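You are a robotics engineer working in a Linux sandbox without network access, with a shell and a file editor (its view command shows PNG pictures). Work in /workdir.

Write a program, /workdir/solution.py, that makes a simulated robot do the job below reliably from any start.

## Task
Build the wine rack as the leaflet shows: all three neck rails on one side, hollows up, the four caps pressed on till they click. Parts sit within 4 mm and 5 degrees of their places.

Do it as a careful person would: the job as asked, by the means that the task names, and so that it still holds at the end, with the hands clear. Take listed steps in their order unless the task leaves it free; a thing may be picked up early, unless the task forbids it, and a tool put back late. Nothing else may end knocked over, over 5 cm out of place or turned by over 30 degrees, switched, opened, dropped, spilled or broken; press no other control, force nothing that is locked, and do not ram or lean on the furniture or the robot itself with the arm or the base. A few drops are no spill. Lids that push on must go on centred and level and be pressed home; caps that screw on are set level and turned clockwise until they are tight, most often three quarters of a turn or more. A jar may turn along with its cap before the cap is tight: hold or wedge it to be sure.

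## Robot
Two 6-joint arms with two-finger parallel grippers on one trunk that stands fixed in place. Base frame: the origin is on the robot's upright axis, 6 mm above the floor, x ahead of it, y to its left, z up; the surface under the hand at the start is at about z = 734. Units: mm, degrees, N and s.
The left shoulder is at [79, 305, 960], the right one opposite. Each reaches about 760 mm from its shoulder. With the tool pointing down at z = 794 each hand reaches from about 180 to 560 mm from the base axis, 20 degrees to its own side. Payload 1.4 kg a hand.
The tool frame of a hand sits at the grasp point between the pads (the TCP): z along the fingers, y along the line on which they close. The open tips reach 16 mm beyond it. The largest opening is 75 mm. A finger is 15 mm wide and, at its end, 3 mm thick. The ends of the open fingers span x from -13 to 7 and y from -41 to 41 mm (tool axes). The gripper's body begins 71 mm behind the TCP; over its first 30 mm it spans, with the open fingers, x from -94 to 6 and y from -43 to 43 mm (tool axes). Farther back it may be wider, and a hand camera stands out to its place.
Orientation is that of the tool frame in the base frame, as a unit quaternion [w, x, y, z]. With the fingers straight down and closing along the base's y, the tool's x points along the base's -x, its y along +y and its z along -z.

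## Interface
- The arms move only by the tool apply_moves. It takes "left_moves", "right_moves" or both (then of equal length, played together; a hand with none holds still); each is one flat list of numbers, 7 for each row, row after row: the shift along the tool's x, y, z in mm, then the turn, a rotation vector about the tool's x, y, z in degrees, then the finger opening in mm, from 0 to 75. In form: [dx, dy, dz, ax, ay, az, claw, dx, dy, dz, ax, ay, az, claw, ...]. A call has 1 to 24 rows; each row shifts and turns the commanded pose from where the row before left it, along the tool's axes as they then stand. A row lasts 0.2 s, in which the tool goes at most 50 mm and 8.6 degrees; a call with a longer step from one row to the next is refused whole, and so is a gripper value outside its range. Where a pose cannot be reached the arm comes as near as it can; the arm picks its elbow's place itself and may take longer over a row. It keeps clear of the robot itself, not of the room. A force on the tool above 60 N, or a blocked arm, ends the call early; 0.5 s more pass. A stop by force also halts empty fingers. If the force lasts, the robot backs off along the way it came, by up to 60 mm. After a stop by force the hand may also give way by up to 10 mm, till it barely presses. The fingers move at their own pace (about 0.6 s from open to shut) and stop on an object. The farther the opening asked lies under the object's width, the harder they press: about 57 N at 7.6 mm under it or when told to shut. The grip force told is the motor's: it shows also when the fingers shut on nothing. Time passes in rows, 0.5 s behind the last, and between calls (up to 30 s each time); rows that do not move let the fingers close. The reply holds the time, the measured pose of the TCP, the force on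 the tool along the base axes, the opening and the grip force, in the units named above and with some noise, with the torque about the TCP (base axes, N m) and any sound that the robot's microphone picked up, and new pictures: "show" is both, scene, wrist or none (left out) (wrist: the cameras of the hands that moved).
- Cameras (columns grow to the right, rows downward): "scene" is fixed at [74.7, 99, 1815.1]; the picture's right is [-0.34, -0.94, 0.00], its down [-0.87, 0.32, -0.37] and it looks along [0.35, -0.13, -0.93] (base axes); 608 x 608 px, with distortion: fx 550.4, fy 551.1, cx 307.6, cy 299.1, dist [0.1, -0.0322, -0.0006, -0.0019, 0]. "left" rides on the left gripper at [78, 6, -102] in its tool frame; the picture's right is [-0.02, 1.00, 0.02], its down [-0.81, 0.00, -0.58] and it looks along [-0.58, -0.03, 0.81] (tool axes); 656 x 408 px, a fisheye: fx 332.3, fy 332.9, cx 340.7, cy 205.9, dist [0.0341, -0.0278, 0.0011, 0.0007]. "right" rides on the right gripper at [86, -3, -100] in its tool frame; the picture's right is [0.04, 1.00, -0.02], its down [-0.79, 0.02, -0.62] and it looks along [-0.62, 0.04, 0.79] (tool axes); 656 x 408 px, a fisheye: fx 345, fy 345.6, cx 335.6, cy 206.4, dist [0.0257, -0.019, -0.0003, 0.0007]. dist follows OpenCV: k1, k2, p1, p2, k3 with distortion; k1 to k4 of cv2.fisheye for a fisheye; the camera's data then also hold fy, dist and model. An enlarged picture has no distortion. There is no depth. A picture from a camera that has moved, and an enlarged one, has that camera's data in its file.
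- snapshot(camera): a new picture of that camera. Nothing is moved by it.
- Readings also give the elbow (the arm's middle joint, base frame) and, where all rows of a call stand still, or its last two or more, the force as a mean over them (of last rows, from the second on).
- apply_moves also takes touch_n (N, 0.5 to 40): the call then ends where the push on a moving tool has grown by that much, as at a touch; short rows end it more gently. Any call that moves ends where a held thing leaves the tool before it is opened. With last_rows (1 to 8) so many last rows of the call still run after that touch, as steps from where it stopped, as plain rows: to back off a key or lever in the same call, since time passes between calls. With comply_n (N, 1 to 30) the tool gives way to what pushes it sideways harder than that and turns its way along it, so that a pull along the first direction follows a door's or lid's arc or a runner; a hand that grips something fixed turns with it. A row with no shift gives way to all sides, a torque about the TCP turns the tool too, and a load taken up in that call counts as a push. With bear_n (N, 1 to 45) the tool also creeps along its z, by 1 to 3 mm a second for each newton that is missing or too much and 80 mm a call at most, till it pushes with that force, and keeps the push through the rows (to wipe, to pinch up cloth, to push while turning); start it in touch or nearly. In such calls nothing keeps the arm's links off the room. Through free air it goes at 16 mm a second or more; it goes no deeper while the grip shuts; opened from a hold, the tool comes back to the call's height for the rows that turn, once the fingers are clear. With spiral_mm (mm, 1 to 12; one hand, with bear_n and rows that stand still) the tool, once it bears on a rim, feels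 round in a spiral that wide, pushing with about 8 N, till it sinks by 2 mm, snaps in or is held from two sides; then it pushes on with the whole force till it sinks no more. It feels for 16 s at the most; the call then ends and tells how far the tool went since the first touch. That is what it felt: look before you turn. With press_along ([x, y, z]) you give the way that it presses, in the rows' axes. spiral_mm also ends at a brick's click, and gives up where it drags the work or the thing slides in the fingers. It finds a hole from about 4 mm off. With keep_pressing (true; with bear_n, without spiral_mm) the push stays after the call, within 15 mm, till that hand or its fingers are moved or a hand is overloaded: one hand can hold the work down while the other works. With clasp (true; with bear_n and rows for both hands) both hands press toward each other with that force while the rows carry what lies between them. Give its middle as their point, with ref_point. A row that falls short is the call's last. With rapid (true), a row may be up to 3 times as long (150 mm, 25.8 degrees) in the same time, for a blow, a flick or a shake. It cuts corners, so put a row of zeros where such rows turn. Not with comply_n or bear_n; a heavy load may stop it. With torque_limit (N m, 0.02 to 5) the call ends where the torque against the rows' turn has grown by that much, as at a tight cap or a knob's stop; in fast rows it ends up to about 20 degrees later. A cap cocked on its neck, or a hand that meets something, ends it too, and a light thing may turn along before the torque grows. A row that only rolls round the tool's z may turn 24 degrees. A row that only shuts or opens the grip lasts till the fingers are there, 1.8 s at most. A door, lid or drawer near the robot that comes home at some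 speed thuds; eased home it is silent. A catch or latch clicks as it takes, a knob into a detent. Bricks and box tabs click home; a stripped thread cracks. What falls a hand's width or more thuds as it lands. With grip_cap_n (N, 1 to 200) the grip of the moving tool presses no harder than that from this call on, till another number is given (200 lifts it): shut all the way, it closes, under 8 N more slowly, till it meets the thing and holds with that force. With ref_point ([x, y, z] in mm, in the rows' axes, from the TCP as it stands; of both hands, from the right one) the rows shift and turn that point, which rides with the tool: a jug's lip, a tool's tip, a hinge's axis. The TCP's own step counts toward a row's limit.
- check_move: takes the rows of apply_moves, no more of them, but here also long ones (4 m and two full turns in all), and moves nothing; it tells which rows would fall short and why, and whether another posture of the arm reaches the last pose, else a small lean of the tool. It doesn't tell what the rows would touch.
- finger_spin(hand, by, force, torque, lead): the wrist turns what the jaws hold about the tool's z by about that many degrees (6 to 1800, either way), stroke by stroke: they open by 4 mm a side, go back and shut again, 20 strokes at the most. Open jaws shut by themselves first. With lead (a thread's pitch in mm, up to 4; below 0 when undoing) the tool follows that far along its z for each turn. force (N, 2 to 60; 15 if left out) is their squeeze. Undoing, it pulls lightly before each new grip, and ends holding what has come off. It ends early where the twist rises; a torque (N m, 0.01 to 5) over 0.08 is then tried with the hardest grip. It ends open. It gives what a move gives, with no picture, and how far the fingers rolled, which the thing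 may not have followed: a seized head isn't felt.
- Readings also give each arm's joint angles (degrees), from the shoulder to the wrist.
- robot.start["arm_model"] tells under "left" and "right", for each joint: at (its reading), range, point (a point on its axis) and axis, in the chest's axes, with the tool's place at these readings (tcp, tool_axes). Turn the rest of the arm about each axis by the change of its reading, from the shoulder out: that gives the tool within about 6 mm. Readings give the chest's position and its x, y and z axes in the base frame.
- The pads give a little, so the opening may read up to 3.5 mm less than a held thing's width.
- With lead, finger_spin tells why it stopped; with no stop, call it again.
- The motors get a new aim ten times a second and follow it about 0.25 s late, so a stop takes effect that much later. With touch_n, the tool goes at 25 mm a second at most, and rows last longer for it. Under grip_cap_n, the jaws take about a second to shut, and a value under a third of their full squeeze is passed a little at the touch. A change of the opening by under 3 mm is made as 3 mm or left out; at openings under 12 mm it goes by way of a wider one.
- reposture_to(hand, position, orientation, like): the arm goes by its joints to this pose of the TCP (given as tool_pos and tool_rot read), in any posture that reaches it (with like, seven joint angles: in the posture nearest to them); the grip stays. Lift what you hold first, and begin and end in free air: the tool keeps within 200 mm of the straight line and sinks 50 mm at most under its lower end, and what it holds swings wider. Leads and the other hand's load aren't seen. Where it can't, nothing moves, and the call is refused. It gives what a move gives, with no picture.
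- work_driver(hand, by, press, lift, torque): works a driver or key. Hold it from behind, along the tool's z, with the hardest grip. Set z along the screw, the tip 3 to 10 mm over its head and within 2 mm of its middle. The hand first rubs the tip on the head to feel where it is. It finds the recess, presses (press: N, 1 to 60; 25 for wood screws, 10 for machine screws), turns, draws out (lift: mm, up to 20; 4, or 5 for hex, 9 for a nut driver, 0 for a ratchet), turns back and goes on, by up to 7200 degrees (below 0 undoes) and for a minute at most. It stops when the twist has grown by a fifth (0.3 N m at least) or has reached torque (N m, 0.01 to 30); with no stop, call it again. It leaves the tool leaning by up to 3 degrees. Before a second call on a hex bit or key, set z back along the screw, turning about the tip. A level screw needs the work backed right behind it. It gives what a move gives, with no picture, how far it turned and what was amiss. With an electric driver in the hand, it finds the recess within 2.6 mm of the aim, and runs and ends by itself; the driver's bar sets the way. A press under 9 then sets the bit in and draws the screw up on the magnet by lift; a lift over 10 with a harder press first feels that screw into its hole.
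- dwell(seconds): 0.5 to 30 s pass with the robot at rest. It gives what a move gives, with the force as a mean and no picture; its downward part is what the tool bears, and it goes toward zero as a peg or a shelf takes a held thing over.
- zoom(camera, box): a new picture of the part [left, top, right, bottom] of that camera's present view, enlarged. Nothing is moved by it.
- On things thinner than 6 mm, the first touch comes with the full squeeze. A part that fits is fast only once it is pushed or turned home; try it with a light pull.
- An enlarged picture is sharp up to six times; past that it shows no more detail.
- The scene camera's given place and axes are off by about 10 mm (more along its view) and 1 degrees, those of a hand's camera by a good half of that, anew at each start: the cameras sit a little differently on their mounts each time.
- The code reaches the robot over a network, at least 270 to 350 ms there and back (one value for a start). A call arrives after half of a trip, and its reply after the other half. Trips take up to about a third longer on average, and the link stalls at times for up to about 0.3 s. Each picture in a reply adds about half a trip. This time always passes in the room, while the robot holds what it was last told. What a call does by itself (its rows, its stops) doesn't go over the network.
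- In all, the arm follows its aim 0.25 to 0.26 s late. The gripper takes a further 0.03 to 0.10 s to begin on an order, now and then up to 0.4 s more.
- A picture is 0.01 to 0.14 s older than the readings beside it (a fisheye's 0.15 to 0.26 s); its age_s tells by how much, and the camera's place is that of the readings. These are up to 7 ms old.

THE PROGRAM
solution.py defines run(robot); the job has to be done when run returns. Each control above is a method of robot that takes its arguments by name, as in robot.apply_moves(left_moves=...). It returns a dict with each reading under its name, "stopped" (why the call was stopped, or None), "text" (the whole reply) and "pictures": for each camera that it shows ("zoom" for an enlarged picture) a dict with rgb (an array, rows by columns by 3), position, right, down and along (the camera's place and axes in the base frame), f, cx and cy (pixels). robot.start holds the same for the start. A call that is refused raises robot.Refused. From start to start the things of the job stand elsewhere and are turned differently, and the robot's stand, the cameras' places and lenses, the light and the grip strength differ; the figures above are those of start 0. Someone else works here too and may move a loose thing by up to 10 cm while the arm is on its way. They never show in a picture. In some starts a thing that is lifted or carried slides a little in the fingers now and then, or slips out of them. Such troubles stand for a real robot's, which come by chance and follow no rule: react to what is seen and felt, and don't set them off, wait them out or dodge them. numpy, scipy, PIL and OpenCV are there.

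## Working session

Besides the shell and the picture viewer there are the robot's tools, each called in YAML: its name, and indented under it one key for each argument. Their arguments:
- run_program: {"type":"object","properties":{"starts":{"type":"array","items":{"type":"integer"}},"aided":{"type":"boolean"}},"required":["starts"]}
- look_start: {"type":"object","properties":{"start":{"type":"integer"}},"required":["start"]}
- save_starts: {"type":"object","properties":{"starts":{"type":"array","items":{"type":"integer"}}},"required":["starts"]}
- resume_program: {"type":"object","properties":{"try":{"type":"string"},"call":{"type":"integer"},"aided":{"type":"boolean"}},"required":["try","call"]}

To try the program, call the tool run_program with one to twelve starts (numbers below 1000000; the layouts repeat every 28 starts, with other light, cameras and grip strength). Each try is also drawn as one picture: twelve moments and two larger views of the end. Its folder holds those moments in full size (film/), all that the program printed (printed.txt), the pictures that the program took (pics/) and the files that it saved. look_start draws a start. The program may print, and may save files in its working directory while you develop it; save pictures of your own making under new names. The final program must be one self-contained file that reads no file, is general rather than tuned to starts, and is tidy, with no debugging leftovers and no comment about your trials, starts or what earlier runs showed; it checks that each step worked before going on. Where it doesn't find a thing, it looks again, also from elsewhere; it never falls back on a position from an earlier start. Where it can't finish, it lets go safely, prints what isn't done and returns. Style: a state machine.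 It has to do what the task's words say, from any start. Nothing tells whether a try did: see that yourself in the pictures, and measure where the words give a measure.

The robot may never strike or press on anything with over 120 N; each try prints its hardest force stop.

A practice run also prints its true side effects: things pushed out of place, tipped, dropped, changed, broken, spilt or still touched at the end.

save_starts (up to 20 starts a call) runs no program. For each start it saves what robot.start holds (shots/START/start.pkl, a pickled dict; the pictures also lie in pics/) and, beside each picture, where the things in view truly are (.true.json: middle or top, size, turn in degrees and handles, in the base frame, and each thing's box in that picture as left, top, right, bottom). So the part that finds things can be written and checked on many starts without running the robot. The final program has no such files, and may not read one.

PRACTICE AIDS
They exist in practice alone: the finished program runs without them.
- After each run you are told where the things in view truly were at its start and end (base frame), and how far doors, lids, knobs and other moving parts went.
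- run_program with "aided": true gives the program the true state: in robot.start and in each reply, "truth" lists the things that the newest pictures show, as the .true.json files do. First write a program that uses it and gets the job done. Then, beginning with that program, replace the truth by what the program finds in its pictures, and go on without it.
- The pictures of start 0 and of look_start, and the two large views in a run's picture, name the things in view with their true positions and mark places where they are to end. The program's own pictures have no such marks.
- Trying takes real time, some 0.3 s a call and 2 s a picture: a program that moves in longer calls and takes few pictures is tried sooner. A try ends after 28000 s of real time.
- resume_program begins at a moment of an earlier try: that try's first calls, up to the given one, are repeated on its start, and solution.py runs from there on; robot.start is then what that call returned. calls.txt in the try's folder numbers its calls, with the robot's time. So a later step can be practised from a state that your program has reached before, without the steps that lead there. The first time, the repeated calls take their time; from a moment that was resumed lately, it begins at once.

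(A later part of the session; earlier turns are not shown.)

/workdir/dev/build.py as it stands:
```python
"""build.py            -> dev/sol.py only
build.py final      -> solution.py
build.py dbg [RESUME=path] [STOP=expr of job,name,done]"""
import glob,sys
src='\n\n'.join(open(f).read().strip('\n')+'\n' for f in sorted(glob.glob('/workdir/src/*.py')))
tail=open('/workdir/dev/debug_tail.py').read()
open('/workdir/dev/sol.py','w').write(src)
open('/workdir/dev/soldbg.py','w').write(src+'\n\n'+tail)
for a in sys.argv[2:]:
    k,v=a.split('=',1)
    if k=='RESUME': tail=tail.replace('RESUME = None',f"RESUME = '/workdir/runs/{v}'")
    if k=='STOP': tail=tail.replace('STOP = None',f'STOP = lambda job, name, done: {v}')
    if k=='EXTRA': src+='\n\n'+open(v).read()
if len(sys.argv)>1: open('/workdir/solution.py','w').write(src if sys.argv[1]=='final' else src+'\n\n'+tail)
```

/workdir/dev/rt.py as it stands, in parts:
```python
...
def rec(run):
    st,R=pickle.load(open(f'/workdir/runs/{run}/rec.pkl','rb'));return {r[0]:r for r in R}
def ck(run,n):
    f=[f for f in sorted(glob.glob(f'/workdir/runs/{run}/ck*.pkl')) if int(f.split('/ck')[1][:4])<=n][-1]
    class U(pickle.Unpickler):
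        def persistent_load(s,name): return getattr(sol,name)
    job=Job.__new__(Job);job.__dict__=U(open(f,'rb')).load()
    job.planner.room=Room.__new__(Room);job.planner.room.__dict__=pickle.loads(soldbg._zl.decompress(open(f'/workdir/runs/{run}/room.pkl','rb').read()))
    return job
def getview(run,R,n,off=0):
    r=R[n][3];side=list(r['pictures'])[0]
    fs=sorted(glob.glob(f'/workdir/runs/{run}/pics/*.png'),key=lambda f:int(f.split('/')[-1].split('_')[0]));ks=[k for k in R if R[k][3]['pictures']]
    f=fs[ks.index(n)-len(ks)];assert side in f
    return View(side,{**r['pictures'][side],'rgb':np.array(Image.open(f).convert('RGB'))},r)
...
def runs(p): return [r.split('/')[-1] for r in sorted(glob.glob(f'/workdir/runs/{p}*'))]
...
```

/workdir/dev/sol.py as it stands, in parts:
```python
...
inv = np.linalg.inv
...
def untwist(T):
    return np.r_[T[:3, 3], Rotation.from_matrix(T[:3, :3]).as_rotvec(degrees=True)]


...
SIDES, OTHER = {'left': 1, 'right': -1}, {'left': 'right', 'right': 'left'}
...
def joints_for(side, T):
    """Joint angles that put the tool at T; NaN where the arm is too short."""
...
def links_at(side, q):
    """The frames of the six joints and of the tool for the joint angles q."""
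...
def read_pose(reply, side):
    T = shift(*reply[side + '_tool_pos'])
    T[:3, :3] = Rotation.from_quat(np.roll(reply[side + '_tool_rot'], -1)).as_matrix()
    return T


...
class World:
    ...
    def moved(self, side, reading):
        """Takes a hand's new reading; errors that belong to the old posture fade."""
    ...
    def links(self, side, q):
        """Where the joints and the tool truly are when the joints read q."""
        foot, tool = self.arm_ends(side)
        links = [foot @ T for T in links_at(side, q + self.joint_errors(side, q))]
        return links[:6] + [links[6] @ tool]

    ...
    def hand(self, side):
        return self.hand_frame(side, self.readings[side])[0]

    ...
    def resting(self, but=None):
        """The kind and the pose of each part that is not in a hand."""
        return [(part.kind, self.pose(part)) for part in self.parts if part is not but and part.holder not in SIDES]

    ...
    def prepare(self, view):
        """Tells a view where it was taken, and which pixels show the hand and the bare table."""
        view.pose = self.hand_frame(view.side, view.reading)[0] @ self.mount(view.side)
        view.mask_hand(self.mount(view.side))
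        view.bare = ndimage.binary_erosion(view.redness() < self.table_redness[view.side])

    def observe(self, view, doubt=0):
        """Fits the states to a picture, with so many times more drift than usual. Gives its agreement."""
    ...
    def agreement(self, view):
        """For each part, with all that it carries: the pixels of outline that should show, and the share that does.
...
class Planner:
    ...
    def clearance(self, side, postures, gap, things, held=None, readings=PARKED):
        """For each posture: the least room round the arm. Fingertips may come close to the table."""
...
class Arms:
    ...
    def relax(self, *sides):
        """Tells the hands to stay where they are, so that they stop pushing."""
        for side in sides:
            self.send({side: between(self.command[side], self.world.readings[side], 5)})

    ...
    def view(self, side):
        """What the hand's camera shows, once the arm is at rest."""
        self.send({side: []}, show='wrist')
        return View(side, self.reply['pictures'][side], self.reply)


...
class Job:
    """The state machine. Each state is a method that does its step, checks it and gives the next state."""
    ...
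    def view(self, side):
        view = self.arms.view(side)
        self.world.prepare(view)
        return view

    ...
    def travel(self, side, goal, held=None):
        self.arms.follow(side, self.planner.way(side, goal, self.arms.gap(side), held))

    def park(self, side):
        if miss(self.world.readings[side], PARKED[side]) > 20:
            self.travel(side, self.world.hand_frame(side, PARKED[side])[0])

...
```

```bash
cd /workdir/dev; cat > t44.py <<'E'
from rt import *
np.set_printoptions(precision=1)
FX=dict(zip([112,113,114,115,117,118,121,122,123,125,144,147,148,152,154,156,159,163,166],[(4,2),(-7,9),(2,-1),(-16,17),(-7,2),(-2,-9),(-4,-10),(1,-12),(-15,-2),(13,-4),(22,10),(10,-5),(-10,-1),(4,-5),(10,-2),(-5,-1),(1,6),(-26,0),(7,0)]))
for run in (runs('024')+runs('025'))[int(sys.argv[1])::2]:
    R=rec(run);last=-99
    for n,r in R.items():
        if n<40 or not r[3]['pictures']: continue
        side=list(r[3]['pictures'])[0];q=joints_for(side,read_pose(r[3],side))
        if q[2]>58 or n-last<12: continue
        best=None;last=n
        for t in range(3):
            j=ck(run,n-1);w=j.world;w.random=np.random.default_rng(t);v=getview(run,R,n);w.moved(v.side,v.reading);w.prepare(v)
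            w.x[w.arm[side]['drift']]=0
            H0=w.hand(v.side);A=w.observe(v,12)
            L=sum(l for l,s in A.values());sc=sum(l*s for l,s in A.values())/(L+1e-9)
            if best is None or sc>best[0]: best=(sc,w.hand(side),L)
            if sc>.85: break
        sc,H,L=best
        print(run[9:],n,side[0],'fx',FX[int(run[9:])][side=='right'],'q',q.round(),'d',H[:3,3]-H0[:3,3],untwist(H@inv(H0))[3:],round(sc,2),int(L),flush=True)
E
(python t44.py 0 > /tmp/o0 & python t44.py 1 > /tmp/o1; wait); cat /tmp/o0 /tmp/o1 | sort -k5,5n | awk '$(NF-1)>.7' | cut -c1-130
```

```text
163 343 l fx -26 q [ 13.  69.  36.  78. -16. -74.] d [13.3  3.1 -5.3] [-0.2  0.2  0.5] 0.94 1733
163 533 l fx -26 q [ -0.  70.  41.  78. -36. -88.] d [14.4  3.4 -3.8] [0.2 0.2 0.3] 0.78 890
115 122 l fx -16 q [-33.  70.  37.  32. -13. -20.] d [-6.8 -1.1 -2.7] [ 0.8 -0.2  2.4] 0.74 486
115 83 l fx -16 q [-27.  63.  57.  59.   7.  43.] d [ 0.2  0.9 -1.3] [0.1 0.1 0.4] 0.86 936
123 265 l fx -15 q [-27.  63.  45.  59. -12. -37.] d [ 0.2  1.  -0.8] [0.  0.2 0.2] 0.89 3433
123 638 l fx -15 q [-52.  70.  46.  26.   5.   5.] d [ -0.2   0.7 -10.1] [ 0.1  0.1 -0. ] 0.91 80
122 225 r fx -12 q [44. 55. 45. 43.  7.  6.] d [ 1.5 -1.  -0.6] [ 0.2  0.1 -0.1] 0.9 1024
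122 303 r fx -12 q [58. 53. 43. 62.  2.  2.] d [ 1.6 -0.9  0.1] [-0.   0.1 -0.1] 0.92 2446
122 315 r fx -12 q [58. 52. 46. 59.  2.  2.] d [-1.5  0.9 -0.1] [-0.1 -0.   0.2] 0.76 2996
122 447 r fx -12 q [58. 44. 39. 64.  2.  1.] d [0.8 0.3 0.3] [-0.  0. -0.] 0.87 902
122 48 r fx -12 q [ 58.  74.  42.  27.  -9. -13.] d [ 1.5 -2.2 -1.6] [-0.4 -0.  -0.2] 0.85 1723
122 540 r fx -12 q [ 27.  37.  43.  78. -24. -43.] d [ 0.6 -0.9 -0.1] [-0.   0.1  0.1] 0.72 3951
122 641 r fx -12 q [58. 38. 44. 60.  2.  1.] d [ 1.1 -1.5  0.4] [0.  0.  0.1] 0.97 2480
122 655 r fx -12 q [58. 37. 45. 59.  2.  1.] d [-1.4  0.5  0.8] [0.1 0.  0. ] 0.88 2477
121 247 r fx -10 q [45. 54. 45. 43. -3. -4.] d [ 0.8 -0.8 -0.6] [-0.   0.1 -0.1] 0.77 1343
121 274 r fx -10 q [35. 44. 55. 68.  1.  5.] d [ 0.2 -0.7  0.1] [ 0.   0.1 -0.2] 0.9 3066
121 287 r fx -10 q [34. 44. 57. 65.  2.  5.] d [-0.9  0.3 -0.2] [-0.   0.1  0.1] 0.8 3618
121 300 r fx -10 q [66. 45. 55. 57. -1. -3.] d [-0.9  0.2 -0.3] [-0.2 -0.1 -0. ] 0.92 2820
121 315 r fx -10 q [66. 45. 56. 55. -1. -3.] d [ 0.6 -0.3 -0.4] [-0.1 -0.   0. ] 0.79 3349
121 391 r fx -10 q [66. 38. 46. 63. -1. -3.] d [ 0.2  0.3 -0.4] [ 0. -0. -0.] 0.9 1585
121 446 r fx -10 q [35. 40. 38. 79.  3.  5.] d [ 1.  -0.9  0. ] [ 0.1  0.1 -0.1] 0.91 2535
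121 458 r fx -10 q [35. 37. 47. 74.  3.  5.] d [ 0.2 -0.1  0.1] [ 0.1  0.  -0. ] 0.79 3134
121 472 r fx -10 q [44. 45. 43. 43. -2. -3.] d [ 1.   0.5 -1. ] [ 0.  -0.1 -0.3] 0.92 257
121 563 r fx -10 q [ 30.  40.  36.  76. -28. -41.] d [ 0.2 -0.7  0. ] [-0.  -0.1 -0.2] 0.86 3383
121 576 r fx -10 q [ 31.  38.  42.  72. -29. -41.] d [-0.2  0.6  0.1] [ 0.2 -0.1  0. ] 0.77 3122
121 604 r fx -10 q [ 63.  29.  51.  76.  -7. -15.] d [ 1.  -0.2  0.6] [-0.1  0.1 -0.2] 0.83 4264
121 656 r fx -10 q [ 30.  33.  44.  75. -21. -34.] d [-0.  -1.   0.6] [ 0.1 -0.2 -0.1] 0.88 4227
121 670 r fx -10 q [ 30.  34.  43.  76. -21. -34.] d [ 0.7 -1.4  0.5] [ 0.1 -0.1 -0.2] 0.83 4176
121 683 r fx -10 q [66. 33. 48. 60. -1. -3.] d [-1.   0.9  0.7] [-0.2  0.1  0.2] 0.93 2078
121 701 r fx -10 q [66. 34. 47. 61. -1. -3.] d [1.9 0.5 0.7] [-0.2  0.1 -0.3] 0.75 2184
148 103 l fx -10 q [ -3.  75.  36.  45. -11. -78.] d [ 0.7 -3.2 -3.6] [-0.2  0.3 -0.3] 0.72 1136
148 117 l fx -10 q [ -5.  67.  41.  60. -24. -73.] d [-0.2  1.2  0.2] [0.  0.1 0.1] 0.93 1622
148 561 l fx -10 q [-26.  65.  56.  47.  30.  64.] d [-0.6  0.7 -0.1] [-0.1 -0.   0.1] 0.74 1629
148 90 l fx -10 q [ -5.  67.  43.  46. -12. -79.] d [-0.3 -2.9 -0.8] [-0.1 -0.1 -0.3] 0.91 1799
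148 961 l fx -10 q [  1.  65.  44.  66. -26. -73.] d [-1.   1.1  0.3] [0.1 0.  0.2] 0.93 798
118 188 r fx -9 q [52. 45. 55. 66.  1.  8.] d [-0.2 -0.3  0.1] [-0.  -0.   0.2] 0.83 2313
118 200 r fx -9 q [52. 46. 57. 64.  1.  8.] d [-0.4  0.4 -0.2] [-0.  -0.2  0.1] 0.74 2760
118 239 r fx -9 q [30. 48. 54. 55.  2.  5.] d [ 0.  -0.6  0.5] [-0.1 -0.  -0. ] 0.88 1087
118 251 r fx -9 q [30. 48. 56. 53.  2.  5.] d [ 0.1 -0.7 -0.1] [-0.1  0.1  0. ] 0.74 1740
118 349 r fx -9 q [53. 38. 48. 71.  2.  7.] d [ 0.9 -0.1  0.9] [ 0.1  0.3 -0.1] 0.85 2439
118 361 r fx -9 q [53. 37. 51. 69.  2.  7.] d [-0.   0.1 -0.1] [-0.  -0.1  0.1] 0.75 2918
118 373 r fx -9 q [30. 39. 51. 58.  2.  4.] d [-0.2  1.3  0.1] [-0.  -0.   0.2] 0.78 653
118 50 r fx -9 q [22. 60. 47. 56. -3. -8.] d [-0.8 -0.2 -0.2] [-0.1  0.1 -0.1] 0.94 1331
118 569 r fx -9 q [ 27.  35.  51.  57. -12. -14.] d [ 1.1 -1.   0.7] [-0.3  0.1 -0.3] 0.85 1821
118 649 r fx -9 q [53. 33. 50. 70.  3.  7.] d [-0.2  0.8 -0.1] [-0.3  0.1  0. ] 0.89 2742
118 663 r fx -9 q [53. 33. 50. 69.  3.  8.] d [ 1.8 -1.1  0.1] [-0.2  0.2 -0.2] 0.78 2756
118 73 r fx -9 q [ 21.  68.  57.   2.  -2. -32.] d [ 1.3 -1.9  0.2] [ 0.   0.3 -0.1] 0.82 319
117 654 l fx -7 q [-67.  59.  55.  44.   8.  22.] d [-1.3 -0.8 -0.1] [-0.1 -0.  -0.1] 0.96 586
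117 795 l fx -7 q [-67.  72.  43.  26.  -5.  -4.] d [  0.6   0.7 -10.1] [ 0.1 -0.  -0. ] 0.94 94
117 823 l fx -7 q [-67.  70.  46.  25.  -7.  -6.] d [ 0.2 -1.  -8. ] [ 0.  0. -0.] 0.94 94
147 192 r fx -5 q [43. 49. 44. 77.  5. 31.] d [-0.5  2.   0.1] [-0.2  0.1 -0. ] 0.91 3166
147 303 r fx -5 q [45. 55. 41. 50. -5. -5.] d [ 2.1  0.1 -0.8] [-0.  0.  0.] 0.84 1396
147 316 r fx -5 q [45. 53. 52. 40. -6. -5.] d [-1.2  2.  -0.7] [-0.1 -0.1  0.1] 0.89 1918
147 334 r fx -5 q [24. 53. 42. 62.  4. 11.] d [ 0.8 -0.7 -0.2] [ 0.1 -0.  -0.2] 0.9 2555
147 348 r fx -5 q [24. 51. 48. 57.  4. 11.] d [ 0.2  0.7 -0.1] [-0. -0. -0.] 0.81 3040
147 486 r fx -5 q [25. 36. 53. 53.  7. 10.] d [ 1.6 -0.4 -0.1] [-0.   0.1 -0.1] 0.82 1442
147 513 r fx -5 q [44. 38. 55. 38. -8. -5.] d [ 1.6  0.3 -0.3] [-0.  0. -0.] 0.9 185
147 678 r fx -5 q [54. 33. 51. 61. 19. 26.] d [-1.3  0.8  0.6] [0.  0.  0.1] 0.79 2779
147 76 r fx -5 q [-20.  65.  51.  56.   0.   4.] d [ 0.1  0.3 -0.8] [ 0.  -0.1  0. ] 0.93 328
147 777 r fx -5 q [56. 24. 58. 70. 10. 22.] d [ 0.5 -0.7  0.7] [ 0.1 -0.  -0.2] 0.85 4317
147 793 r fx -5 q [22. 40. 38. 64. -7. -8.] d [ 1.6 -0.5  0.8] [ 0.   0.1 -0.1] 0.95 3091
147 809 r fx -5 q [22. 39. 40. 63. -8. -8.] d [ 0.3 -0.   1.2] [-0.1  0.1  0.1] 0.81 3097
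152 222 r fx -5 q [57. 52. 49. 44. -6. -3.] d [ 2.  -0.4 -0.5] [-0.  -0.   0.1] 0.78 1601
152 234 r fx -5 q [57. 52. 57. 36. -6. -3.] d [-0.2  0.2  0.2] [ 0.  -0.1  0.2] 0.93 1729
152 251 r fx -5 q [37. 50. 51. 55.  3. 14.] d [ 0.7 -0.2  0.6] [ 0.1  0.1 -0. ] 0.91 1824
152 263 r fx -5 q [37. 50. 53. 53.  3. 14.] d [ 0.7 -0.  -0.4] [0.1 0.4 0.1] 0.73 2478
152 392 r fx -5 q [37. 40. 47. 58.  6. 13.] d [ 1.3 -0.5  0.8] [-0.1  0.1 -0.1] 0.8 812
152 420 r fx -5 q [56. 42. 51. 43. -8. -3.] d [1.3 0.5 0.8] [-0.1 -0.   0. ] 0.8 486
152 477 r fx -5 q [65. 32. 57. 72. -2.  3.] d [ 0.6 -0.1  0.5] [-0.1  0.1  0. ] 0.89 3727
152 49 r fx -5 q [29. 60. 49. 52. -3. -1.] d [ 1.   1.1 -0.8] [0.  0.1 0. ] 0.93 1522
152 593 r fx -5 q [65. 36. 50. 62. 15. 28.] d [ 0.4 -0.6  0.3] [0. 0. 0.] 0.85 2824
152 621 r fx -5 q [36. 31. 55. 69. -2.  4.] d [-0.5  1.3  0.2] [ 0.  -0.1  0. ] 0.8 4315
152 664 r fx -5 q [ 5. 60. 57. 39.  2. 10.] d [ 0.6 -0.1  0.4] [0.2 0.1 0.1] 0.94 173
152 679 r fx -5 q [66. 30. 53. 74.  6. 23.] d [-0.3 -0.2  0.6] [0.2 0.  0.3] 0.89 4583
152 692 r fx -5 q [66. 33. 47. 78.  7. 23.] d [-1.4  0.4  0.7] [ 0.1 -0.1  0.2] 0.85 4798
152 741 r fx -5 q [38. 36. 50. 55.  6. 13.] d [-0.3  1.1  1. ] [-0.2 -0.  -0.1] 0.91 1859
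152 79 r fx -5 q [25. 67. 55. 16. 15. 21.] d [ 0.4  0.4 -0.6] [0.  0.2 0.1] 0.97 218
156 340 l fx -5 q [-18.  34.  50.  68.   3.   6.] d [ 0.2 -1.  -1.5] [0.1 0.1 0.3] 0.72 436
156 447 l fx -5 q [ 16.  60.  50.  61. -18. -60.] d [-0.2 -1.2  0.1] [ 0.   0.  -0.2] 0.8 503
121 146 l fx -4 q [-4. 69. 39. 57. -3. 96.] d [-1.  -1.1 -0.3] [-0.  -0.1 -0.1] 0.87 2838
121 160 l fx -4 q [-3. 75. 36. 54. -3. 97.] d [-0.4  0.3  0.1] [ 0.2 -0.1  0. ] 0.71 2057
121 499 l fx -4 q [  1.  68.  45.  60. -23. -69.] d [-0.4 -2.  -8.8] [ 0.2  2.9 -0.2] 0.74 694
121 624 l fx -4 q [-13.  29.  53.  76.  34.  55.] d [0.3 0.4 0.6] [-0.   0.1 -0.1] 0.91 2901
121 639 l fx -4 q [-13.  28.  54.  75.  36.  56.] d [0.7 0.8 0.6] [ 0.1 -0.1  0.1] 0.85 2966
121 99 l fx -4 q [-30.  61.  56.  29.  -4.  -6.] d [ 0.2 -0.9  1.4] [-0.1  0.1  0.1] 0.93 317
125 210 r fx -4 q [29. 49. 54. 48. -0.  1.] d [ 1.8  2.2 -0.3] [-0.   0.1  0. ] 0.87 1775
125 236 r fx -4 q [56. 49. 50. 61.  2.  9.] d [1.5 1.9 0.9] [-0.2  0.4 -0.1] 0.84 2704
125 249 r fx -4 q [56. 48. 54. 58.  2.  8.] d [ 0.9  0.3 -0.1] [-0.1  0.1 -0.1] 0.8 3142
125 389 r fx -4 q [29. 38. 54. 47.  1.  2.] d [1.9 0.9 1.1] [-0.1  0.1 -0. ] 0.89 1769
125 414 r fx -4 q [57. 39. 48. 63.  4.  9.] d [-0.5  1.   1.5] [ 0.   0.1 -0. ] 0.88 3184
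125 428 r fx -4 q [57. 38. 52. 60.  4.  9.] d [-0.3 -0.3  0.4] [-0. -0.  0.] 0.77 3676
125 469 r fx -4 q [47. 47. 48. 30.  1.  1.] d [1.4 1.  0.4] [-0.1  0.1  0.1] 0.78 155
125 607 r fx -4 q [31. 39. 41. 75.  6. 13.] d [0.1 0.4 1.4] [-0.   0.1  0.2] 0.84 4494
125 638 r fx -4 q [29. 43. 39. 59.  1.  2.] d [-0.4  1.   0.5] [0. 0. 0.] 0.94 2871
125 652 r fx -4 q [28. 42. 40. 59.  1.  2.] d [ 2.1 -0.4  1.6] [-0.1  0.1  0.1] 0.8 2798
125 668 r fx -4 q [60. 42. 38. 71. 18. 28.] d [0.2 0.8 0.9] [ 0. -0. -0.] 0.92 4409
125 682 r fx -4 q [60. 40. 40. 70. 18. 28.] d [0.6 0.8 1. ] [-0.  -0.1 -0.2] 0.87 4381
125 732 r fx -4 q [ 9. 68. 50. 38. -4. -7.] d [ 0.6  0.  -8.3] [ 1.8  0.7 -0.1] 0.89 122
118 109 l fx -2 q [-54.  63.  39.  74.  -2. -17.] d [1.1 0.4 0.4] [-0.1  0.1  0. ] 0.77 1397
118 138 l fx -2 q [ 0. 64. 54. 47. 10. 92.] d [-0.2  0.3 -0.8] [-0.1  0.1  0.1] 0.82 1704
118 157 l fx -2 q [-22.  65.  51.  64.  -1.  -9.] d [ 0.3 -0.1 -0.5] [-0.1 -0.1  0.1] 0.83 1800
118 172 l fx -2 q [-37.  62.  51.  68.  -1.  -1.] d [ 0.1 -0.1 -0.3] [ 0.  -0.1  0. ] 0.83 2618
118 307 l fx -2 q [-55.  46.  56.  64.  -6. -19.] d [-0.1 -0.  -0.1] [-0.1  0.  -0.2] 0.8 3177
118 485 l fx -2 q [-37.  33.  48.  74.  -1.  -1.] d [ 0.4  1.3 -0.2] [-0.   0.   0.2] 0.73 3453
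123 241 r fx -2 q [69. 48. 50. 57. -1.  0.] d [-0.2  0.2  0.4] [-0.   0.   0.1] 0.87 3030
123 253 r fx -2 q [69. 48. 58. 49. -1.  1.] d [ 1.5 -0.5  0.5] [-0.1  0.1 -0.2] 0.92 3081
123 337 r fx -2 q [45. 49. 45. 25. -5.  0.] d [ 0.7 -1.4  0.5] [-0.1  0.1 -0.1] 0.97 527
123 427 r fx -2 q [69. 39. 45. 60. -2.  0.] d [-2.   0.9 -0.4] [-0.  -0.1  0.1] 0.83 3187
123 440 r fx -2 q [69. 36. 57. 50. -2.  1.] d [ 0.4 -0.4 -0.5] [-0.  -0.1  0.1] 0.91 3619
123 49 r fx -2 q [52. 54. 55. 61.  2. 12.] d [-0.4  0.2 -1. ] [-0.1  0.1 -0. ] 0.92 1887
123 580 r fx -2 q [ 65.  39.  40.  64. -17. -18.] d [-1.7 -0.4  0.6] [-0.1 -0.1  0.2] 0.94 2557
123 594 r fx -2 q [ 65.  39.  39.  64. -17. -18.] d [-1.7  1.3  0.2] [ 0.1 -0.1  0.1] 0.83 2562
154 263 r fx -2 q [71. 50. 49. 45. -7. -3.] d [ 1.  -0.  -0.1] [-0.1 -0.1 -0.1] 0.91 1206
154 638 r fx -2 q [52. 34. 57. 51. 12. 21.] d [ 1.8 -1.   0.4] [ 0.  0. -0.] 0.97 3247
154 767 r fx -2 q [53. 28. 54. 68.  4. 15.] d [ 1.2 -0.8  0. ] [-0.  0.  0.] 0.92 4619
154 782 r fx -2 q [53. 28. 53. 69.  5. 15.] d [ 0.   0.4 -0.2] [0.2 0.  0.2] 0.85 4766
114 300 r fx -1 q [64. 44. 56. 54. -2. -4.] d [0.6 1.1 0.2] [ 0.1 -0.1 -0.1] 0.87 2257
114 429 r fx -1 q [63. 35. 51. 58. -3. -5.] d [0.8 0.8 0.2] [ 0.2 -0.2 -0.1] 0.81 1185
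114 515 r fx -1 q [33. 36. 47. 72.  2.  4.] d [ 1.4 -0.7 -0. ] [ 0.1  0.1 -0.1] 0.88 3156
114 529 r fx -1 q [33. 36. 50. 69.  2.  4.] d [-0.1  0.2 -0.1] [ 0.1 -0.  -0.1] 0.81 3719
148 1023 r fx -1 q [ 34.  33.  57.  59. -24. -38.] d [-0.6  0.8  0.6] [-0.  -0.1  0.1] 0.82 2296
148 1096 r fx -1 q [64. 39. 37. 65.  5.  3.] d [-0.1 -2.2  0.3] [-0.1  0.1  0.2] 0.94 2143
148 1115 r fx -1 q [64. 38. 38. 64.  6.  3.] d [-0.5 -1.   0.5] [-0.1 -0.   0. ] 0.87 2145
148 157 r fx -1 q [ 36.  74.  35.  59. -11. -45.] d [-1.4 -0.5  1.1] [ 0.1 -0.4  0.1] 0.89 626
148 177 r fx -1 q [ 34.  67.  50.  47. -16. -45.] d [-0.5 -0.3 -0.1] [-0.  -0.1  0.1] 0.73 966
148 197 r fx -1 q [ 31.  69.  46.  51. -24. -60.] d [-0.3 -1.8  0. ] [ 0.  -0.2 -0.2] 0.76 1105
148 216 r fx -1 q [ 33.  65.  56.  33. -21. -41.] d [ 1.  -1.2 -0.1] [-0.1  0.  -0.1] 0.81 1259
148 237 r fx -1 q [ 35.  71.  44.  43. -24. -47.] d [ 0.4 -0.7 -0.2] [ 0.2 -0.1 -0.2] 0.71 1176
148 260 r fx -1 q [ 31.  67.  53.  37. -31. -53.] d [-0.8  0.7 -1.1] [ 0.3  0.1 -0.2] 0.77 1231
148 303 r fx -1 q [ 31.  68.  49.  40. -24. -49.] d [-0.3 -0.5 -1.4] [ 0.2  0.2 -0.1] 0.8 1243
148 322 r fx -1 q [ 33.  69.  47.  39. -23. -44.] d [ 0.1 -0.8 -1.4] [ 0.1  0.2 -0.3] 0.72 1253
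148 340 r fx -1 q [ 32.  71.  41.  60. -15. -62.] d [ 0.5 -0.9 -0.5] [-0.1  0.1  0.1] 0.71 1065
148 359 r fx -1 q [ 35.  66.  50.  49. -11. -43.] d [ 0.7 -1.4 -0.2] [-0. -0.  0.] 0.72 968
148 379 r fx -1 q [ 34.  73.  36.  57. -11. -41.] d [-0.3 -0.6 -0.7] [-0.1 -0.  -0. ] 0.73 1074
148 403 r fx -1 q [ 36.  67.  50.  44. -12. -35.] d [-0.5 -0.9 -1.7] [ 0.4 -0.  -0.2] 0.78 1084
148 423 r fx -1 q [ 34.  68.  48.  42. -18. -42.] d [ 0.2 -1.6 -1.6] [ 0.3  0.1 -0.3] 0.72 1211
148 441 r fx -1 q [ 34.  73.  37.  55. -17. -49.] d [-0.1 -0.5 -0.3] [ 0.  -0.1  0.1] 0.74 1026
148 481 r fx -1 q [ 35.  75.  32.  56. -16. -48.] d [-0.3 -1.9 -3.4] [ 0.7  0.3 -0.6] 0.72 1008
148 520 r fx -1 q [ 33.  71.  42.  46. -18. -42.] d [ 0.4 -1.6 -1.5] [ 0.1  0.3 -0.3] 0.8 1242
148 539 r fx -1 q [ 35.  73.  38.  52. -15. -44.] d [ 0.  -1.  -0.4] [ 0.2 -0.1 -0.2] 0.75 1025
148 588 r fx -1 q [24. 71. 51. 14.  4.  1.] d [ 0.2 -0.3  0.2] [ 0.1 -0.   0.1] 0.71 404
148 611 r fx -1 q [  8.  76.  40.  20.  -6. -10.] d [  0.6  -0.  -10.8] [-0.  0. -0.] 0.92 81
148 695 r fx -1 q [ 46.  52.  47.  42.  -6. -11.] d [ 1.5 -1.6  0.3] [-0.1  0.1 -0. ] 0.74 1254
148 722 r fx -1 q [63. 49. 46. 60.  4.  3.] d [ 1.1 -1.5  0.6] [0.  0.1 0. ] 0.84 1867
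148 736 r fx -1 q [64. 48. 51. 56.  4.  3.] d [-1.1  0.1  0. ] [-0.1  0.1  0.1] 0.74 2040
148 894 r fx -1 q [64. 33. 54. 53.  5.  3.] d [ 1.7  0.1 -0.7] [-0.   0.1 -0. ] 0.84 1169
156 136 r fx -1 q [ 44.  45.  52.  68.  -3. -10.] d [ 1.1 -0.8  0.1] [-0.   0.2 -0.1] 0.88 3232
156 160 r fx -1 q [69. 45. 54. 55. -2. -5.] d [ 0.3 -0.   0.1] [ 0.  -0.1  0. ] 0.89 2021
156 175 r fx -1 q [69. 45. 55. 54. -2. -4.] d [ 0.3 -0.1  0.3] [ 0.1 -0.  -0. ] 0.76 2367
156 310 r fx -1 q [45. 39. 40. 76.  5. 10.] d [1.3 0.6 1. ] [ 0.   0.  -0.2] 0.78 3647
156 322 r fx -1 q [45. 36. 47. 71.  4. 10.] d [-0.9  0.3  0.7] [0.1 0.1 0. ] 0.82 4122
156 368 r fx -1 q [68. 38. 46. 61. -3. -4.] d [ 0.3 -0.3  1. ] [-0.   0.  -0.1] 0.92 2100
156 383 r fx -1 q [68. 36. 51. 57. -3. -4.] d [-0.1 -0.6  0.6] [-0.  -0.   0.2] 0.74 2605
156 491 r fx -1 q [44. 29. 56. 55. -1.  0.] d [0.3 0.6 1.2] [-0.1 -0.2 -0.2] 0.78 3622
163 150 r fx 0 q [ 59.  70.  43.  38. -14. -24.] d [ 1.8 -0.7  0.5] [-0.  -0.1 -0.1] 0.96 1992
163 297 r fx 0 q [53. 51. 49. 39. -1.  1.] d [-0.7  0.3  0. ] [ 0.  -0.   0.2] 0.83 1434
163 485 r fx 0 q [53. 45. 39. 45. -0.  1.] d [-1.3 -0.9 -2.5] [ 0.4 -0.3  0.3] 0.83 302
163 638 r fx 0 q [68. 37. 36. 76. 25. 38.] d [-0.4  0.6  0.2] [ 0.1 -0.1  0.1] 0.82 3244
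163 650 r fx 0 q [68. 32. 48. 68. 26. 38.] d [ 1.5 -0.6  0.1] [ 0.  -0.  -0.2] 0.79 3007
163 691 r fx 0 q [69. 30. 47. 74. 19. 31.] d [ 0.3 -0.3  0.1] [0.  0.1 0.1] 0.91 4311
163 705 r fx 0 q [69. 27. 50. 71. 19. 31.] d [-1.   0.6  0.9] [0.1 0.1 0.2] 0.82 4113
163 784 r fx 0 q [30. 36. 41. 63. -3. -2.] d [ 0.4 -1.1  0.7] [-0.   0.1 -0.2] 0.92 2677
163 799 r fx 0 q [29. 34. 44. 61. -3. -2.] d [0.2 1.3 1.1] [-0.  -0.1  0.1] 0.82 2715
166 203 r fx 0 q [70. 50. 45. 58. -4. -8.] d [ 0.7  0.  -0.7] [-0.2 -0.   0.1] 0.89 2077
166 215 r fx 0 q [70. 48. 52. 53. -4. -7.] d [ 0.6 -0.3  0.1] [ 0.1 -0.  -0. ] 0.76 2376
166 290 r fx 0 q [41. 53. 43. 48.  1.  2.] d [ 2.2 -0.9  0.5] [ 0.  -0.  -0.1] 0.93 1700
166 304 r fx 0 q [41. 52. 55. 37.  1.  2.] d [0.3 0.6 0.1] [ 0.  -0.  -0.1] 0.92 2382
166 390 r fx 0 q [69. 35. 52. 52. -7. -7.] d [ 0.1 -0.4  1.4] [-0.1  0.1  0.2] 0.84 1139
166 447 r fx 0 q [41. 45. 38. 50.  1.  1.] d [ 1.9 -0.7  0.4] [-0.1 -0.  -0.1] 0.9 505
166 632 r fx 0 q [73. 39. 37. 63.  8. 11.] d [-0.8 -0.8  0.5] [0.1 0.1 0.3] 0.96 2962
166 648 r fx 0 q [72. 43. 28. 68.  8. 11.] d [0.4 0.9 0.7] [ 0.  -0.  -0.1] 0.86 3096
166 735 r fx 0 q [46. 23. 57. 74.  3.  6.] d [-0.6 -0.5 -0.3] [ 0.  -0.1 -0.2] 0.92 4849
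166 750 r fx 0 q [46. 23. 56. 75.  2.  6.] d [-0.   0.3  0.2] [-0.  -0.1 -0.1] 0.88 4823
122 126 l fx 1 q [-39.  60.  44.  72.   4.  66.] d [-0.4  1.1  0.8] [-0.  -0.2  0.3] 0.76 1130
122 139 l fx 1 q [-39.  63.  54.  59.   3.  66.] d [-0.5 -0.8  0.5] [ 0.  -0.1 -0. ] 0.94 1030
122 350 l fx 1 q [-29.  48.  57.  65.  33.  74.] d [0.7 0.8 0.1] [ 0.  -0.1  0.2] 0.75 2699
122 741 l fx 1 q [-70.  70.  46.  34.   1.   4.] d [ 0.  -1.2 -7.6] [ 0.   0.1 -0. ] 0.8 95
122 759 l fx 1 q [-23.  30.  51.  68.  -0.   2.] d [ 0.2 -0.7  0.7] [ 0.1  0.1 -0.1] 0.79 2353
159 104 l fx 1 q [-70.  69.  42.  53.   2.   1.] d [-0.5 -0.5 -0.1] [-0.1 -0.  -0.1] 0.82 840
159 125 l fx 1 q [-23.  71.  46.  22.  -2.  -6.] d [-0.4  0.1 -1.8] [0.3 0.6 0.5] 0.95 1054
159 141 l fx 1 q [-10.  71.  35.  73.  16. -99.] d [ 0.1 -1.4  0.7] [-0.1 -0.  -0.1] 0.95 1517
159 677 l fx 1 q [-24.  25.  54.  79.  -9. -26.] d [ 0.7 -0.8  0.6] [-0.2  0.2 -0.2] 0.96 2038
159 695 l fx 1 q [-24.  24.  53.  79. -10. -27.] d [-0.4 -1.9  0.9] [-0.2  0.2 -0.2] 0.77 2146
159 741 l fx 1 q [-70.  62.  57.  40.   3.   1.] d [  0.6  -0.3 -10.6] [ 0.1 -0.   0. ] 0.96 95
112 200 r fx 2 q [26. 58. 35. 67. -3. -9.] d [ 1.5 -0.7  0.4] [ 0.1 -0.1 -0.1] 0.92 998
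112 296 r fx 2 q [46. 68. 38. 66. 18. 67.] d [-0.  -0.1 -0.4] [-0.1  0.1  0.1] 0.9 3122
112 369 r fx 2 q [25. 39. 52. 54. -4. -8.] d [ 0.6 -0.6 -0.2] [ 0.  -0.1 -0.3] 0.84 390
112 49 r fx 2 q [15. 58. 52. 60.  0.  1.] d [-0.2  0.8 -0.2] [ 0.1  0.  -0. ] 0.93 912
112 560 r fx 2 q [ 17.  35.  50.  72. -21. -44.] d [-0.6  0.8  0.3] [ 0.1 -0.   0.2] 0.83 2959
112 597 r fx 2 q [ 22.  39.  47.  59. -20. -27.] d [ 1.  -0.4  0.9] [-0.7  0.4 -0. ] 0.88 1308
112 82 r fx 2 q [-20.  65.  55.  64.   3. -24.] d [ 0.8  0.4 -0.5] [-0.  -0.2  0.1] 0.95 74
114 114 l fx 2 q [-16.  55.  53.  37.  21.  27.] d [ 1.1  1.3 -2.5] [-0.3  0.3  0. ] 0.86 969
114 133 l fx 2 q [-23.  78.  36.  17.  10.  34.] d [  3.4  -2.2 -12.3] [-2.1  0.6 -0.5] 0.71 556
114 149 l fx 2 q [ 15.  56.  58.  65.  -1. -66.] d [ 0.6 -1.6 -0.1] [-0.1 -0.1 -0.3] 0.94 3252
114 181 l fx 2 q [-14.  58.  56.  57. -26. -93.] d [ 0.2 -0.9 -0.1] [-0.2  0.2 -0. ] 0.92 1376
114 356 l fx 2 q [  5.  64.  43.  68. -15. -74.] d [-0.1  0.8  0.3] [-0.   0.   0.1] 0.9 1633
114 97 l fx 2 q [-25.  67.  53.  11.  -8. -31.] d [ 1.1 -1.7 -0.4] [-0.  -0.  -0.1] 0.98 92
117 132 r fx 2 q [24. 66. 55.  8.  4. 31.] d [0.6 0.7 0.3] [0.  0.1 0. ] 0.98 88
117 147 r fx 2 q [ 14.  60.  46.  35. -32. -33.] d [-0.2  2.6 -1.5] [0.1 0.2 0.1] 0.92 834
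117 164 r fx 2 q [23. 80. 32. 19.  2. 30.] d [ 1.8  0.8 -6.2] [-0.4  0.1  0.1] 0.9 97
117 256 r fx 2 q [68. 45. 51. 57. -4. -8.] d [0.7 0.1 0.2] [0.1 0.2 0.1] 0.82 1120
117 341 r fx 2 q [35. 47. 48. 70. -0. -1.] d [ 0.6 -1.1 -0.3] [ 0.  -0.1 -0.1] 0.87 3117
117 539 r fx 2 q [35. 35. 45. 69. -2. -1.] d [ 0.8 -0.   0.4] [-0.  -0.  -0.1] 0.91 2901
117 556 r fx 2 q [35. 33. 51. 65. -1. -2.] d [-1.   1.6  0.2] [-0.1 -0.  -0. ] 0.8 3441
117 736 r fx 2 q [70. 39. 35. 66.  8. 11.] d [-2.1  0.1  0.5] [-0.   0.2  0.4] 0.92 2080
117 749 r fx 2 q [70. 39. 32. 67.  8. 11.] d [-0.9 -0.9  0.9] [0.1 0.1 0.3] 0.84 2082
117 765 r fx 2 q [38. 33. 43. 71. 12. 18.] d [0.6 0.3 0.6] [-0.   0.1  0.1] 0.9 2595
117 781 r fx 2 q [38. 34. 40. 72. 12. 18.] d [ 0.7 -0.1  0.3] [-0.1  0.1  0. ] 0.82 2616
112 111 l fx 4 q [-40.  58.  51.  60.  -3. -12.] d [0.1 0.4 0. ] [ 0.  -0.1  0.1] 0.93 2036
112 164 l fx 4 q [-56.  65.  37.  59. -10. -28.] d [ 1.  -0.3 -0.3] [ 0.   0.1 -0.1] 0.85 4044
112 178 l fx 4 q [-56.  65.  50.  45. -10. -28.] d [-0.3 -0.6  0.4] [-0.2 -0.1 -0.1] 0.92 3370
112 347 l fx 4 q [-40.  49.  58.  57.  -4. -12.] d [0.1 0.2 0.1] [-0.  -0.1  0. ] 0.97 2850
112 99 l fx 4 q [ -7.  61.  52.  65. -11. -83.] d [ 0.2 -0.1 -0.7] [-0.2  0.1  0.1] 0.95 3067
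152 105 l fx 4 q [-24.  65.  58.  15.   2.  -1.] d [ 1.5 -0.4 -1. ] [ 0.   0.1 -0.1] 0.97 132
159 215 r fx 6 q [49. 48. 53. 42.  3.  9.] d [ 0.8 -0.9  0.6] [-0.1 -0.  -0. ] 0.92 1727
159 228 r fx 6 q [49. 47. 56. 40.  3.  9.] d [0.  0.3 0.1] [0.1 0.1 0.1] 0.76 2334
159 391 r fx 6 q [50. 42. 43. 49.  4.  8.] d [0.7 1.2 0.8] [-0.2  0.2 -0. ] 0.91 1331
159 484 r fx 6 q [61. 31. 52. 70. -2.  2.] d [-0.   0.4  0. ] [-0.1  0.1 -0. ] 0.87 4842
159 499 r fx 6 q [61. 29. 57. 66. -2.  2.] d [-0.5  0.4  0.2] [0.  0.  0.2] 0.83 4977
159 61 r fx 6 q [ 27.  74.  34.  53. -27. -52.] d [-1.8  0.2 -1.1] [-0.1  0.2 -0. ] 0.92 1545
159 639 r fx 6 q [66. 29. 49. 74. 22. 42.] d [1.6 0.6 0.5] [-0.   0.  -0.2] 0.92 4772
159 655 r fx 6 q [67. 28. 50. 73. 23. 42.] d [-0.9  0.8  0.3] [ 0.  -0.1  0.1] 0.89 4640
166 100 l fx 7 q [-23.  69.  54.   7.   2. -28.] d [ 0.8 -0.5 -0.4] [-0.5  0.5 -0. ] 0.98 783
166 113 l fx 7 q [-23.  80.  35.  14.   2. -28.] d [-2.1 -1.2 -0.6] [-0.  -0.4 -0.8] 0.88 620
166 128 l fx 7 q [-16.  61.  51.  59.   8.  41.] d [-0.6 -0.2  0.3] [ 0.  0. -0.] 0.93 1872
166 667 l fx 7 q [-55.  69.  53.  16.  -5.  -9.] d [ 0.9 -0.3 -7.8] [-1.6  2.8  0.7] 0.9 204
113 210 r fx 9 q [37. 54. 39. 60. -4. -6.] d [ 1.  -0.1  0.1] [-0.1 -0.1 -0. ] 0.9 1791
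113 260 r fx 9 q [60. 46. 53. 53. -2. -2.] d [ 1.4 -0.2  0.1] [-0.   0.1 -0.1] 0.82 1751
113 274 r fx 9 q [61. 45. 56. 50. -2. -2.] d [-0.5  0.8  0.1] [-0.1 -0.   0.2] 0.74 2239
113 371 r fx 9 q [36. 36. 54. 47. -5. -5.] d [ 1.5  1.2 -1.9] [ 0.2 -0.1 -0.1] 0.86 293
113 421 r fx 9 q [60. 36. 50. 55. -3. -2.] d [2.  2.  2.5] [-0.4  0.3  0. ] 0.71 563
113 51 r fx 9 q [-10.  69.  43.  56.   0.  -1.] d [-0.3  1.9 -0.7] [-0.1  0.1  0.1] 0.97 77
113 538 r fx 9 q [ 32.  32.  48.  69. -11. -19.] d [1.3 0.2 0.6] [-0.1 -0.1 -0. ] 0.71 3288
113 550 r fx 9 q [ 32.  29.  55.  65. -11. -18.] d [-0.9  1.7  0.5] [-0.  -0.   0.2] 0.85 3049
113 579 r fx 9 q [62. 29. 52. 71.  3.  8.] d [-1.6  1.3  0.4] [0.  0.  0.1] 0.84 4161
113 595 r fx 9 q [36. 39. 40. 58. -6. -5.] d [ 1.6 -2.   0.6] [-0.1  0.   0. ] 0.94 1598
113 611 r fx 9 q [36. 38. 43. 56. -5. -5.] d [-0.2  2.5  0.6] [-0.2 -0.   0.3] 0.73 1559
113 650 r fx 9 q [60. 32. 52. 53. -3. -3.] d [ 0.7 -0.1  0.8] [-0.1  0.4  0.5] 0.94 1642
113 663 r fx 9 q [60. 30. 54. 51. -3. -2.] d [0.6 1.5 0.6] [-0.1  0.4  0.3] 0.72 1466
113 92 r fx 9 q [  25.   58.   46.   76.  -10. -107.] d [-0.2  0.4  0.3] [-0.2 -0.1  0. ] 0.9 2967
144 160 r fx 10 q [ 14.  70.  43.  47. -38. -61.] d [-1.   1.6  0.8] [ 0.1 -0.1 -0.2] 0.86 2001
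144 183 r fx 10 q [ 17.  77.  35.  45. -37. -56.] d [-1.4  0.7 -0. ] [0.1 0.1 0.1] 0.83 1777
144 312 r fx 10 q [70. 54. 41. 52.  5.  0.] d [ 0.8 -0.9 -1. ] [ 0.  -0.3 -0.1] 0.85 2276
144 326 r fx 10 q [70. 54. 49. 44.  5.  1.] d [-0.3 -0.  -0.2] [ 0.1 -0.1  0.1] 0.9 2530
144 370 r fx 10 q [42. 52. 50. 35.  0. -6.] d [-0.4  0.3  1.3] [-0.1 -0.2 -0. ] 0.86 2042
144 501 r fx 10 q [70. 37. 55. 41.  6. -0.] d [-0.2  0.4  0.3] [-0.3 -0.  -0. ] 0.76 1180
144 530 r fx 10 q [ 60.  30.  57.  71.   1. -10.] d [ 1.1 -0.4 -0.2] [-0.1 -0.   0.1] 0.82 5113
144 869 r fx 10 q [ 57.  29.  52.  76.  -8. -30.] d [ 0.8 -1.2  0.1] [-0.  -0.1 -0.1] 0.89 4705
144 887 r fx 10 q [ 57.  29.  51.  76.  -9. -30.] d [-1.   0.5  0.4] [ 0.  -0.1  0.1] 0.85 4814
147 115 l fx 10 q [  0.  60.  51.  57.   0. -82.] d [-0.6 -1.6 -0.3] [-0.   0.1 -0.2] 0.95 3417
147 128 l fx 10 q [ -6.  79.  23.  79.  -1. 102.] d [-12.8  -9.6  -7.3] [-0.   1.1 -0.8] 0.81 3499
147 141 l fx 10 q [ -12.   71.   39.   65.   -2. -101.] d [-3.2 -2.4 -1.5] [-0.   0.2 -0.1] 0.96 2537
147 162 l fx 10 q [-32.  61.  39.  64.   9.  37.] d [2.3 1.5 1.3] [0.2 0.1 0.1] 0.81 2918
147 177 l fx 10 q [-32.  63.  53.  49.  10.  37.] d [ 0.7 -1.   1.4] [ 0.1  0.1 -0.1] 0.95 2263
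147 207 l fx 10 q [-23.  67.  49.  27.  -9. -79.] d [ 0.3 -0.5  0.4] [ 0.1  0.  -0.1] 0.94 1537
147 240 l fx 10 q [-51.  56.  50.  71.   0.  19.] d [ 1.7 -0.4  0.4] [-0.1 -0.1  0. ] 0.81 2677
147 260 l fx 10 q [-5. 69. 36. 55.  8. 89.] d [-4.1 -2.3 -1.7] [ 0.1  0.2 -0. ] 0.96 2013
147 438 l fx 10 q [-30.  47.  54.  55.  15.  37.] d [1.8 1.8 0.8] [-0.  -0.   0.1] 0.78 3167
147 589 l fx 10 q [-2. 67. 41. 66. 35. 89.] d [-1.8 -1.1 -0.7] [-0.2  0.1 -0.1] 0.93 3139
147 727 l fx 10 q [-28.  27.  54.  73. -19. -35.] d [ 0.5 -1.4  0.6] [-0.   0.1  0.1] 0.94 3012
147 744 l fx 10 q [-29.  26.  54.  73. -19. -35.] d [1.2 1.  0.9] [ 0.   0.1 -0. ] 0.79 2945
154 661 l fx 10 q [-53.  63.  55.  42.  11.  31.] d [ 1.9 -0.3 -8. ] [ 0.6  5.3 -0.6] 0.85 550
154 73 l fx 10 q [-18.  59.  57.  31.   3.   6.] d [ 0.8  0.9 -0.8] [-0.1  0.1  0.1] 0.92 377
154 97 l fx 10 q [-18.  57.  58.  48.   1.   0.] d [ 0.1 -0.6  1.1] [ 0. -0.  0.] 0.92 1354
125 120 l fx 13 q [-28.  61.  42.  67.   8.  43.] d [-1.8 -1.  -3.3] [-0.7  0.3  0.5] 0.77 986
125 133 l fx 13 q [-28.  62.  54.  54.   8.  43.] d [ 1.6 -1.7  1.3] [-0.1 -0.1 -0. ] 0.91 924
125 169 l fx 13 q [-4. 67. 41. 68. -4. 91.] d [-0.7  1.4  0.6] [-0.1  0.1  0.1] 0.93 2358
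125 69 l fx 13 q [ -4.  70.  36.  58. -27. -80.] d [-7.6 -1.7 -2.5] [-0.2  0.4 -0.2] 0.93 1909
125 82 l fx 13 q [ -6.  81.  19.  66. -13.  96.] d [-5.4 -1.8 -0.1] [ 0.1  0.2 -0.3] 0.93 2996
125 98 l fx 13 q [  3.  65.  55.  36. -14. -75.] d [ 2.3 -2.2 -0.1] [-0.3  0.1 -0.1] 0.72 1960
115 101 r fx 17 q [24. 68. 55.  7.  4. 19.] d [-0.2  1.4 -0.6] [0.1 0.1 0. ] 0.98 78
115 136 r fx 17 q [25. 68. 54.  8.  8. 23.] d [ 0.3 -1.8 -0.5] [-0.   0.1 -0. ] 0.95 101
115 153 r fx 17 q [ 24.  59.  45.  42. -12. -22.] d [-3.6  3.  -1.8] [0.  0.3 0.3] 0.89 1339
115 196 r fx 17 q [ -5.  66.  46.  49. -26. -59.] d [-3.5  4.4 -1.9] [0.2 0.4 0.3] 0.86 3321
115 208 r fx 17 q [ 39.  73.  38.  42. -21. -43.] d [-5.5  3.  -1.9] [-0.   0.2  0.3] 0.78 2119
115 265 r fx 17 q [60. 53. 48. 40.  6.  8.] d [ 2.4  0.4 -0.6] [0.  0.1 0.1] 0.84 1541
115 290 r fx 17 q [38. 47. 53. 65.  1.  9.] d [ 1.7 -1.8  0.8] [-0.   0.  -0.1] 0.89 4256
115 304 r fx 17 q [38. 48. 55. 64.  1. 10.] d [0.1 0.7 0.7] [-0.1 -0.1  0.2] 0.88 4366
115 320 r fx 17 q [70. 45. 57. 58.  0.  2.] d [ 1.1 -0.7 -0.1] [-0.2  0.1  0.1] 0.89 2799
115 439 r fx 17 q [56. 42. 49. 39. -8. -9.] d [2.3 1.1 0.9] [-0.1 -0.  -0.1] 0.89 451
115 467 r fx 17 q [38. 40. 44. 72. -3. -9.] d [1.4 0.4 0.9] [-0.   0.1 -0.1] 0.91 4086
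115 479 r fx 17 q [38. 36. 58. 62. -3. -9.] d [ 0.8 -0.5  0.7] [ 0.   0.  -0.1] 0.92 4594
115 49 r fx 17 q [36. 55. 57. 55.  1.  7.] d [ 0.2  1.  -1.1] [-0.1  0.2  0.1] 0.89 2655
115 496 r fx 17 q [70. 38. 48. 65.  1.  2.] d [0.6 0.5 0.8] [-0.2  0.1  0.1] 0.89 2553
115 508 r fx 17 q [70. 37. 51. 62.  1.  2.] d [-0.1  0.1  0.6] [-0.1  0.1  0.1] 0.77 3027
115 694 r fx 17 q [76. 39. 40. 72. 25. 43.] d [-0.7  1.6  0.9] [0.  0.1 0. ] 0.89 3408
115 711 r fx 17 q [76. 39. 40. 73. 26. 42.] d [-0.9  1.3  0.5] [-0.1  0.1  0.1] 0.85 3282
115 751 r fx 17 q [40. 38. 42. 72.  5. 11.] d [0.8 1.4 0.4] [ 0.1  0.  -0. ] 0.92 3585
115 765 r fx 17 q [39. 38. 40. 73.  5. 11.] d [-0.6  0.9  1.2] [ 0. -0. -0.] 0.85 3593
144 105 l fx 22 q [-21.  61.  58.  27.  10.  14.] d [-1.5  3.7 -0.3] [-0.1  0.   0.3] 0.88 1450
144 129 l fx 22 q [-21.  65.  56.  14.  -3.  -7.] d [-1.7  1.6  0.3] [0.1 0.1 0.2] 0.97 131
144 228 l fx 22 q [ 14.  69.  45.  33. -38. -63.] d [-14.2   7.8  -2.2] [-0.2  0.3  0.7] 0.83 1544
144 693 l fx 22 q [-71.  60.  52.  45.  10.  24.] d [-0.7  0.2 -0.4] [-0.1  0.2 -0.1] 0.96 710
144 733 l fx 22 q [-69.  67.  48.  38.  14.  26.] d [-0.  -3.5 -5.5] [-1.6 -1.   0.7] 0.73 679
144 769 l fx 22 q [-0. 24. 57. 74. 24. 46.] d [0.1 1.7 0.9] [ 0.1 -0.   0.3] 0.94 4442
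144 785 l fx 22 q [-0. 24. 57. 75. 24. 46.] d [-0.2  1.6  1.2] [ 0.1 -0.1  0.1] 0.89 4477
144 805 l fx 22 q [-21.  32.  48.  65.  18.  24.] d [-1.1  1.4  0.2] [0.  0.  0.1] 0.86 2301
144 820 l fx 22 q [-20.  30.  50.  64.  19.  24.] d [0.2 1.4 1.5] [ 0.  -0.1  0.2] 0.79 2280
```

```bash
cd /workdir/dev
cat > x_sweep.py <<'E'
def _sweep(self):
    w, P = self.world, self.planner
    rng = np.random.default_rng(1)
    for side in SIDES:
        sg = SIDES[side]
        Q = rng.uniform((-55, 25, 17, 30, -20, -115), (20, 78, 75, 85, 20, 115), (3000, 6)) * (sg, 1, 1, 1, 1, 1)
        Q[::5, 2] += 45
        Q = Q[P.clearance(side, Q, 75, w.resting()) > 45]
        good = []
        v = self.view(side)
        for q in Q:
            v.reading = links_at(side, q)[6]
            if v.reading[2, 3] < 1020 and sum(l for l, s in w.agreement(v).values()) > 2200:
                good.append(q)
            if len(good) == 36: break
        good.sort(key=lambda q: (q[5] > 0, q[0]))
        for q in good:
            try:
                self.travel(side, w.links(side, q)[6]); self.view(side)
            except Trouble as t:
                print('skip', t); self.arms.relax(side)
        self.park(side)
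Job.choose = _sweep
E
python build.py dbg EXTRA=x_sweep.py
```

```text
(no output)
```

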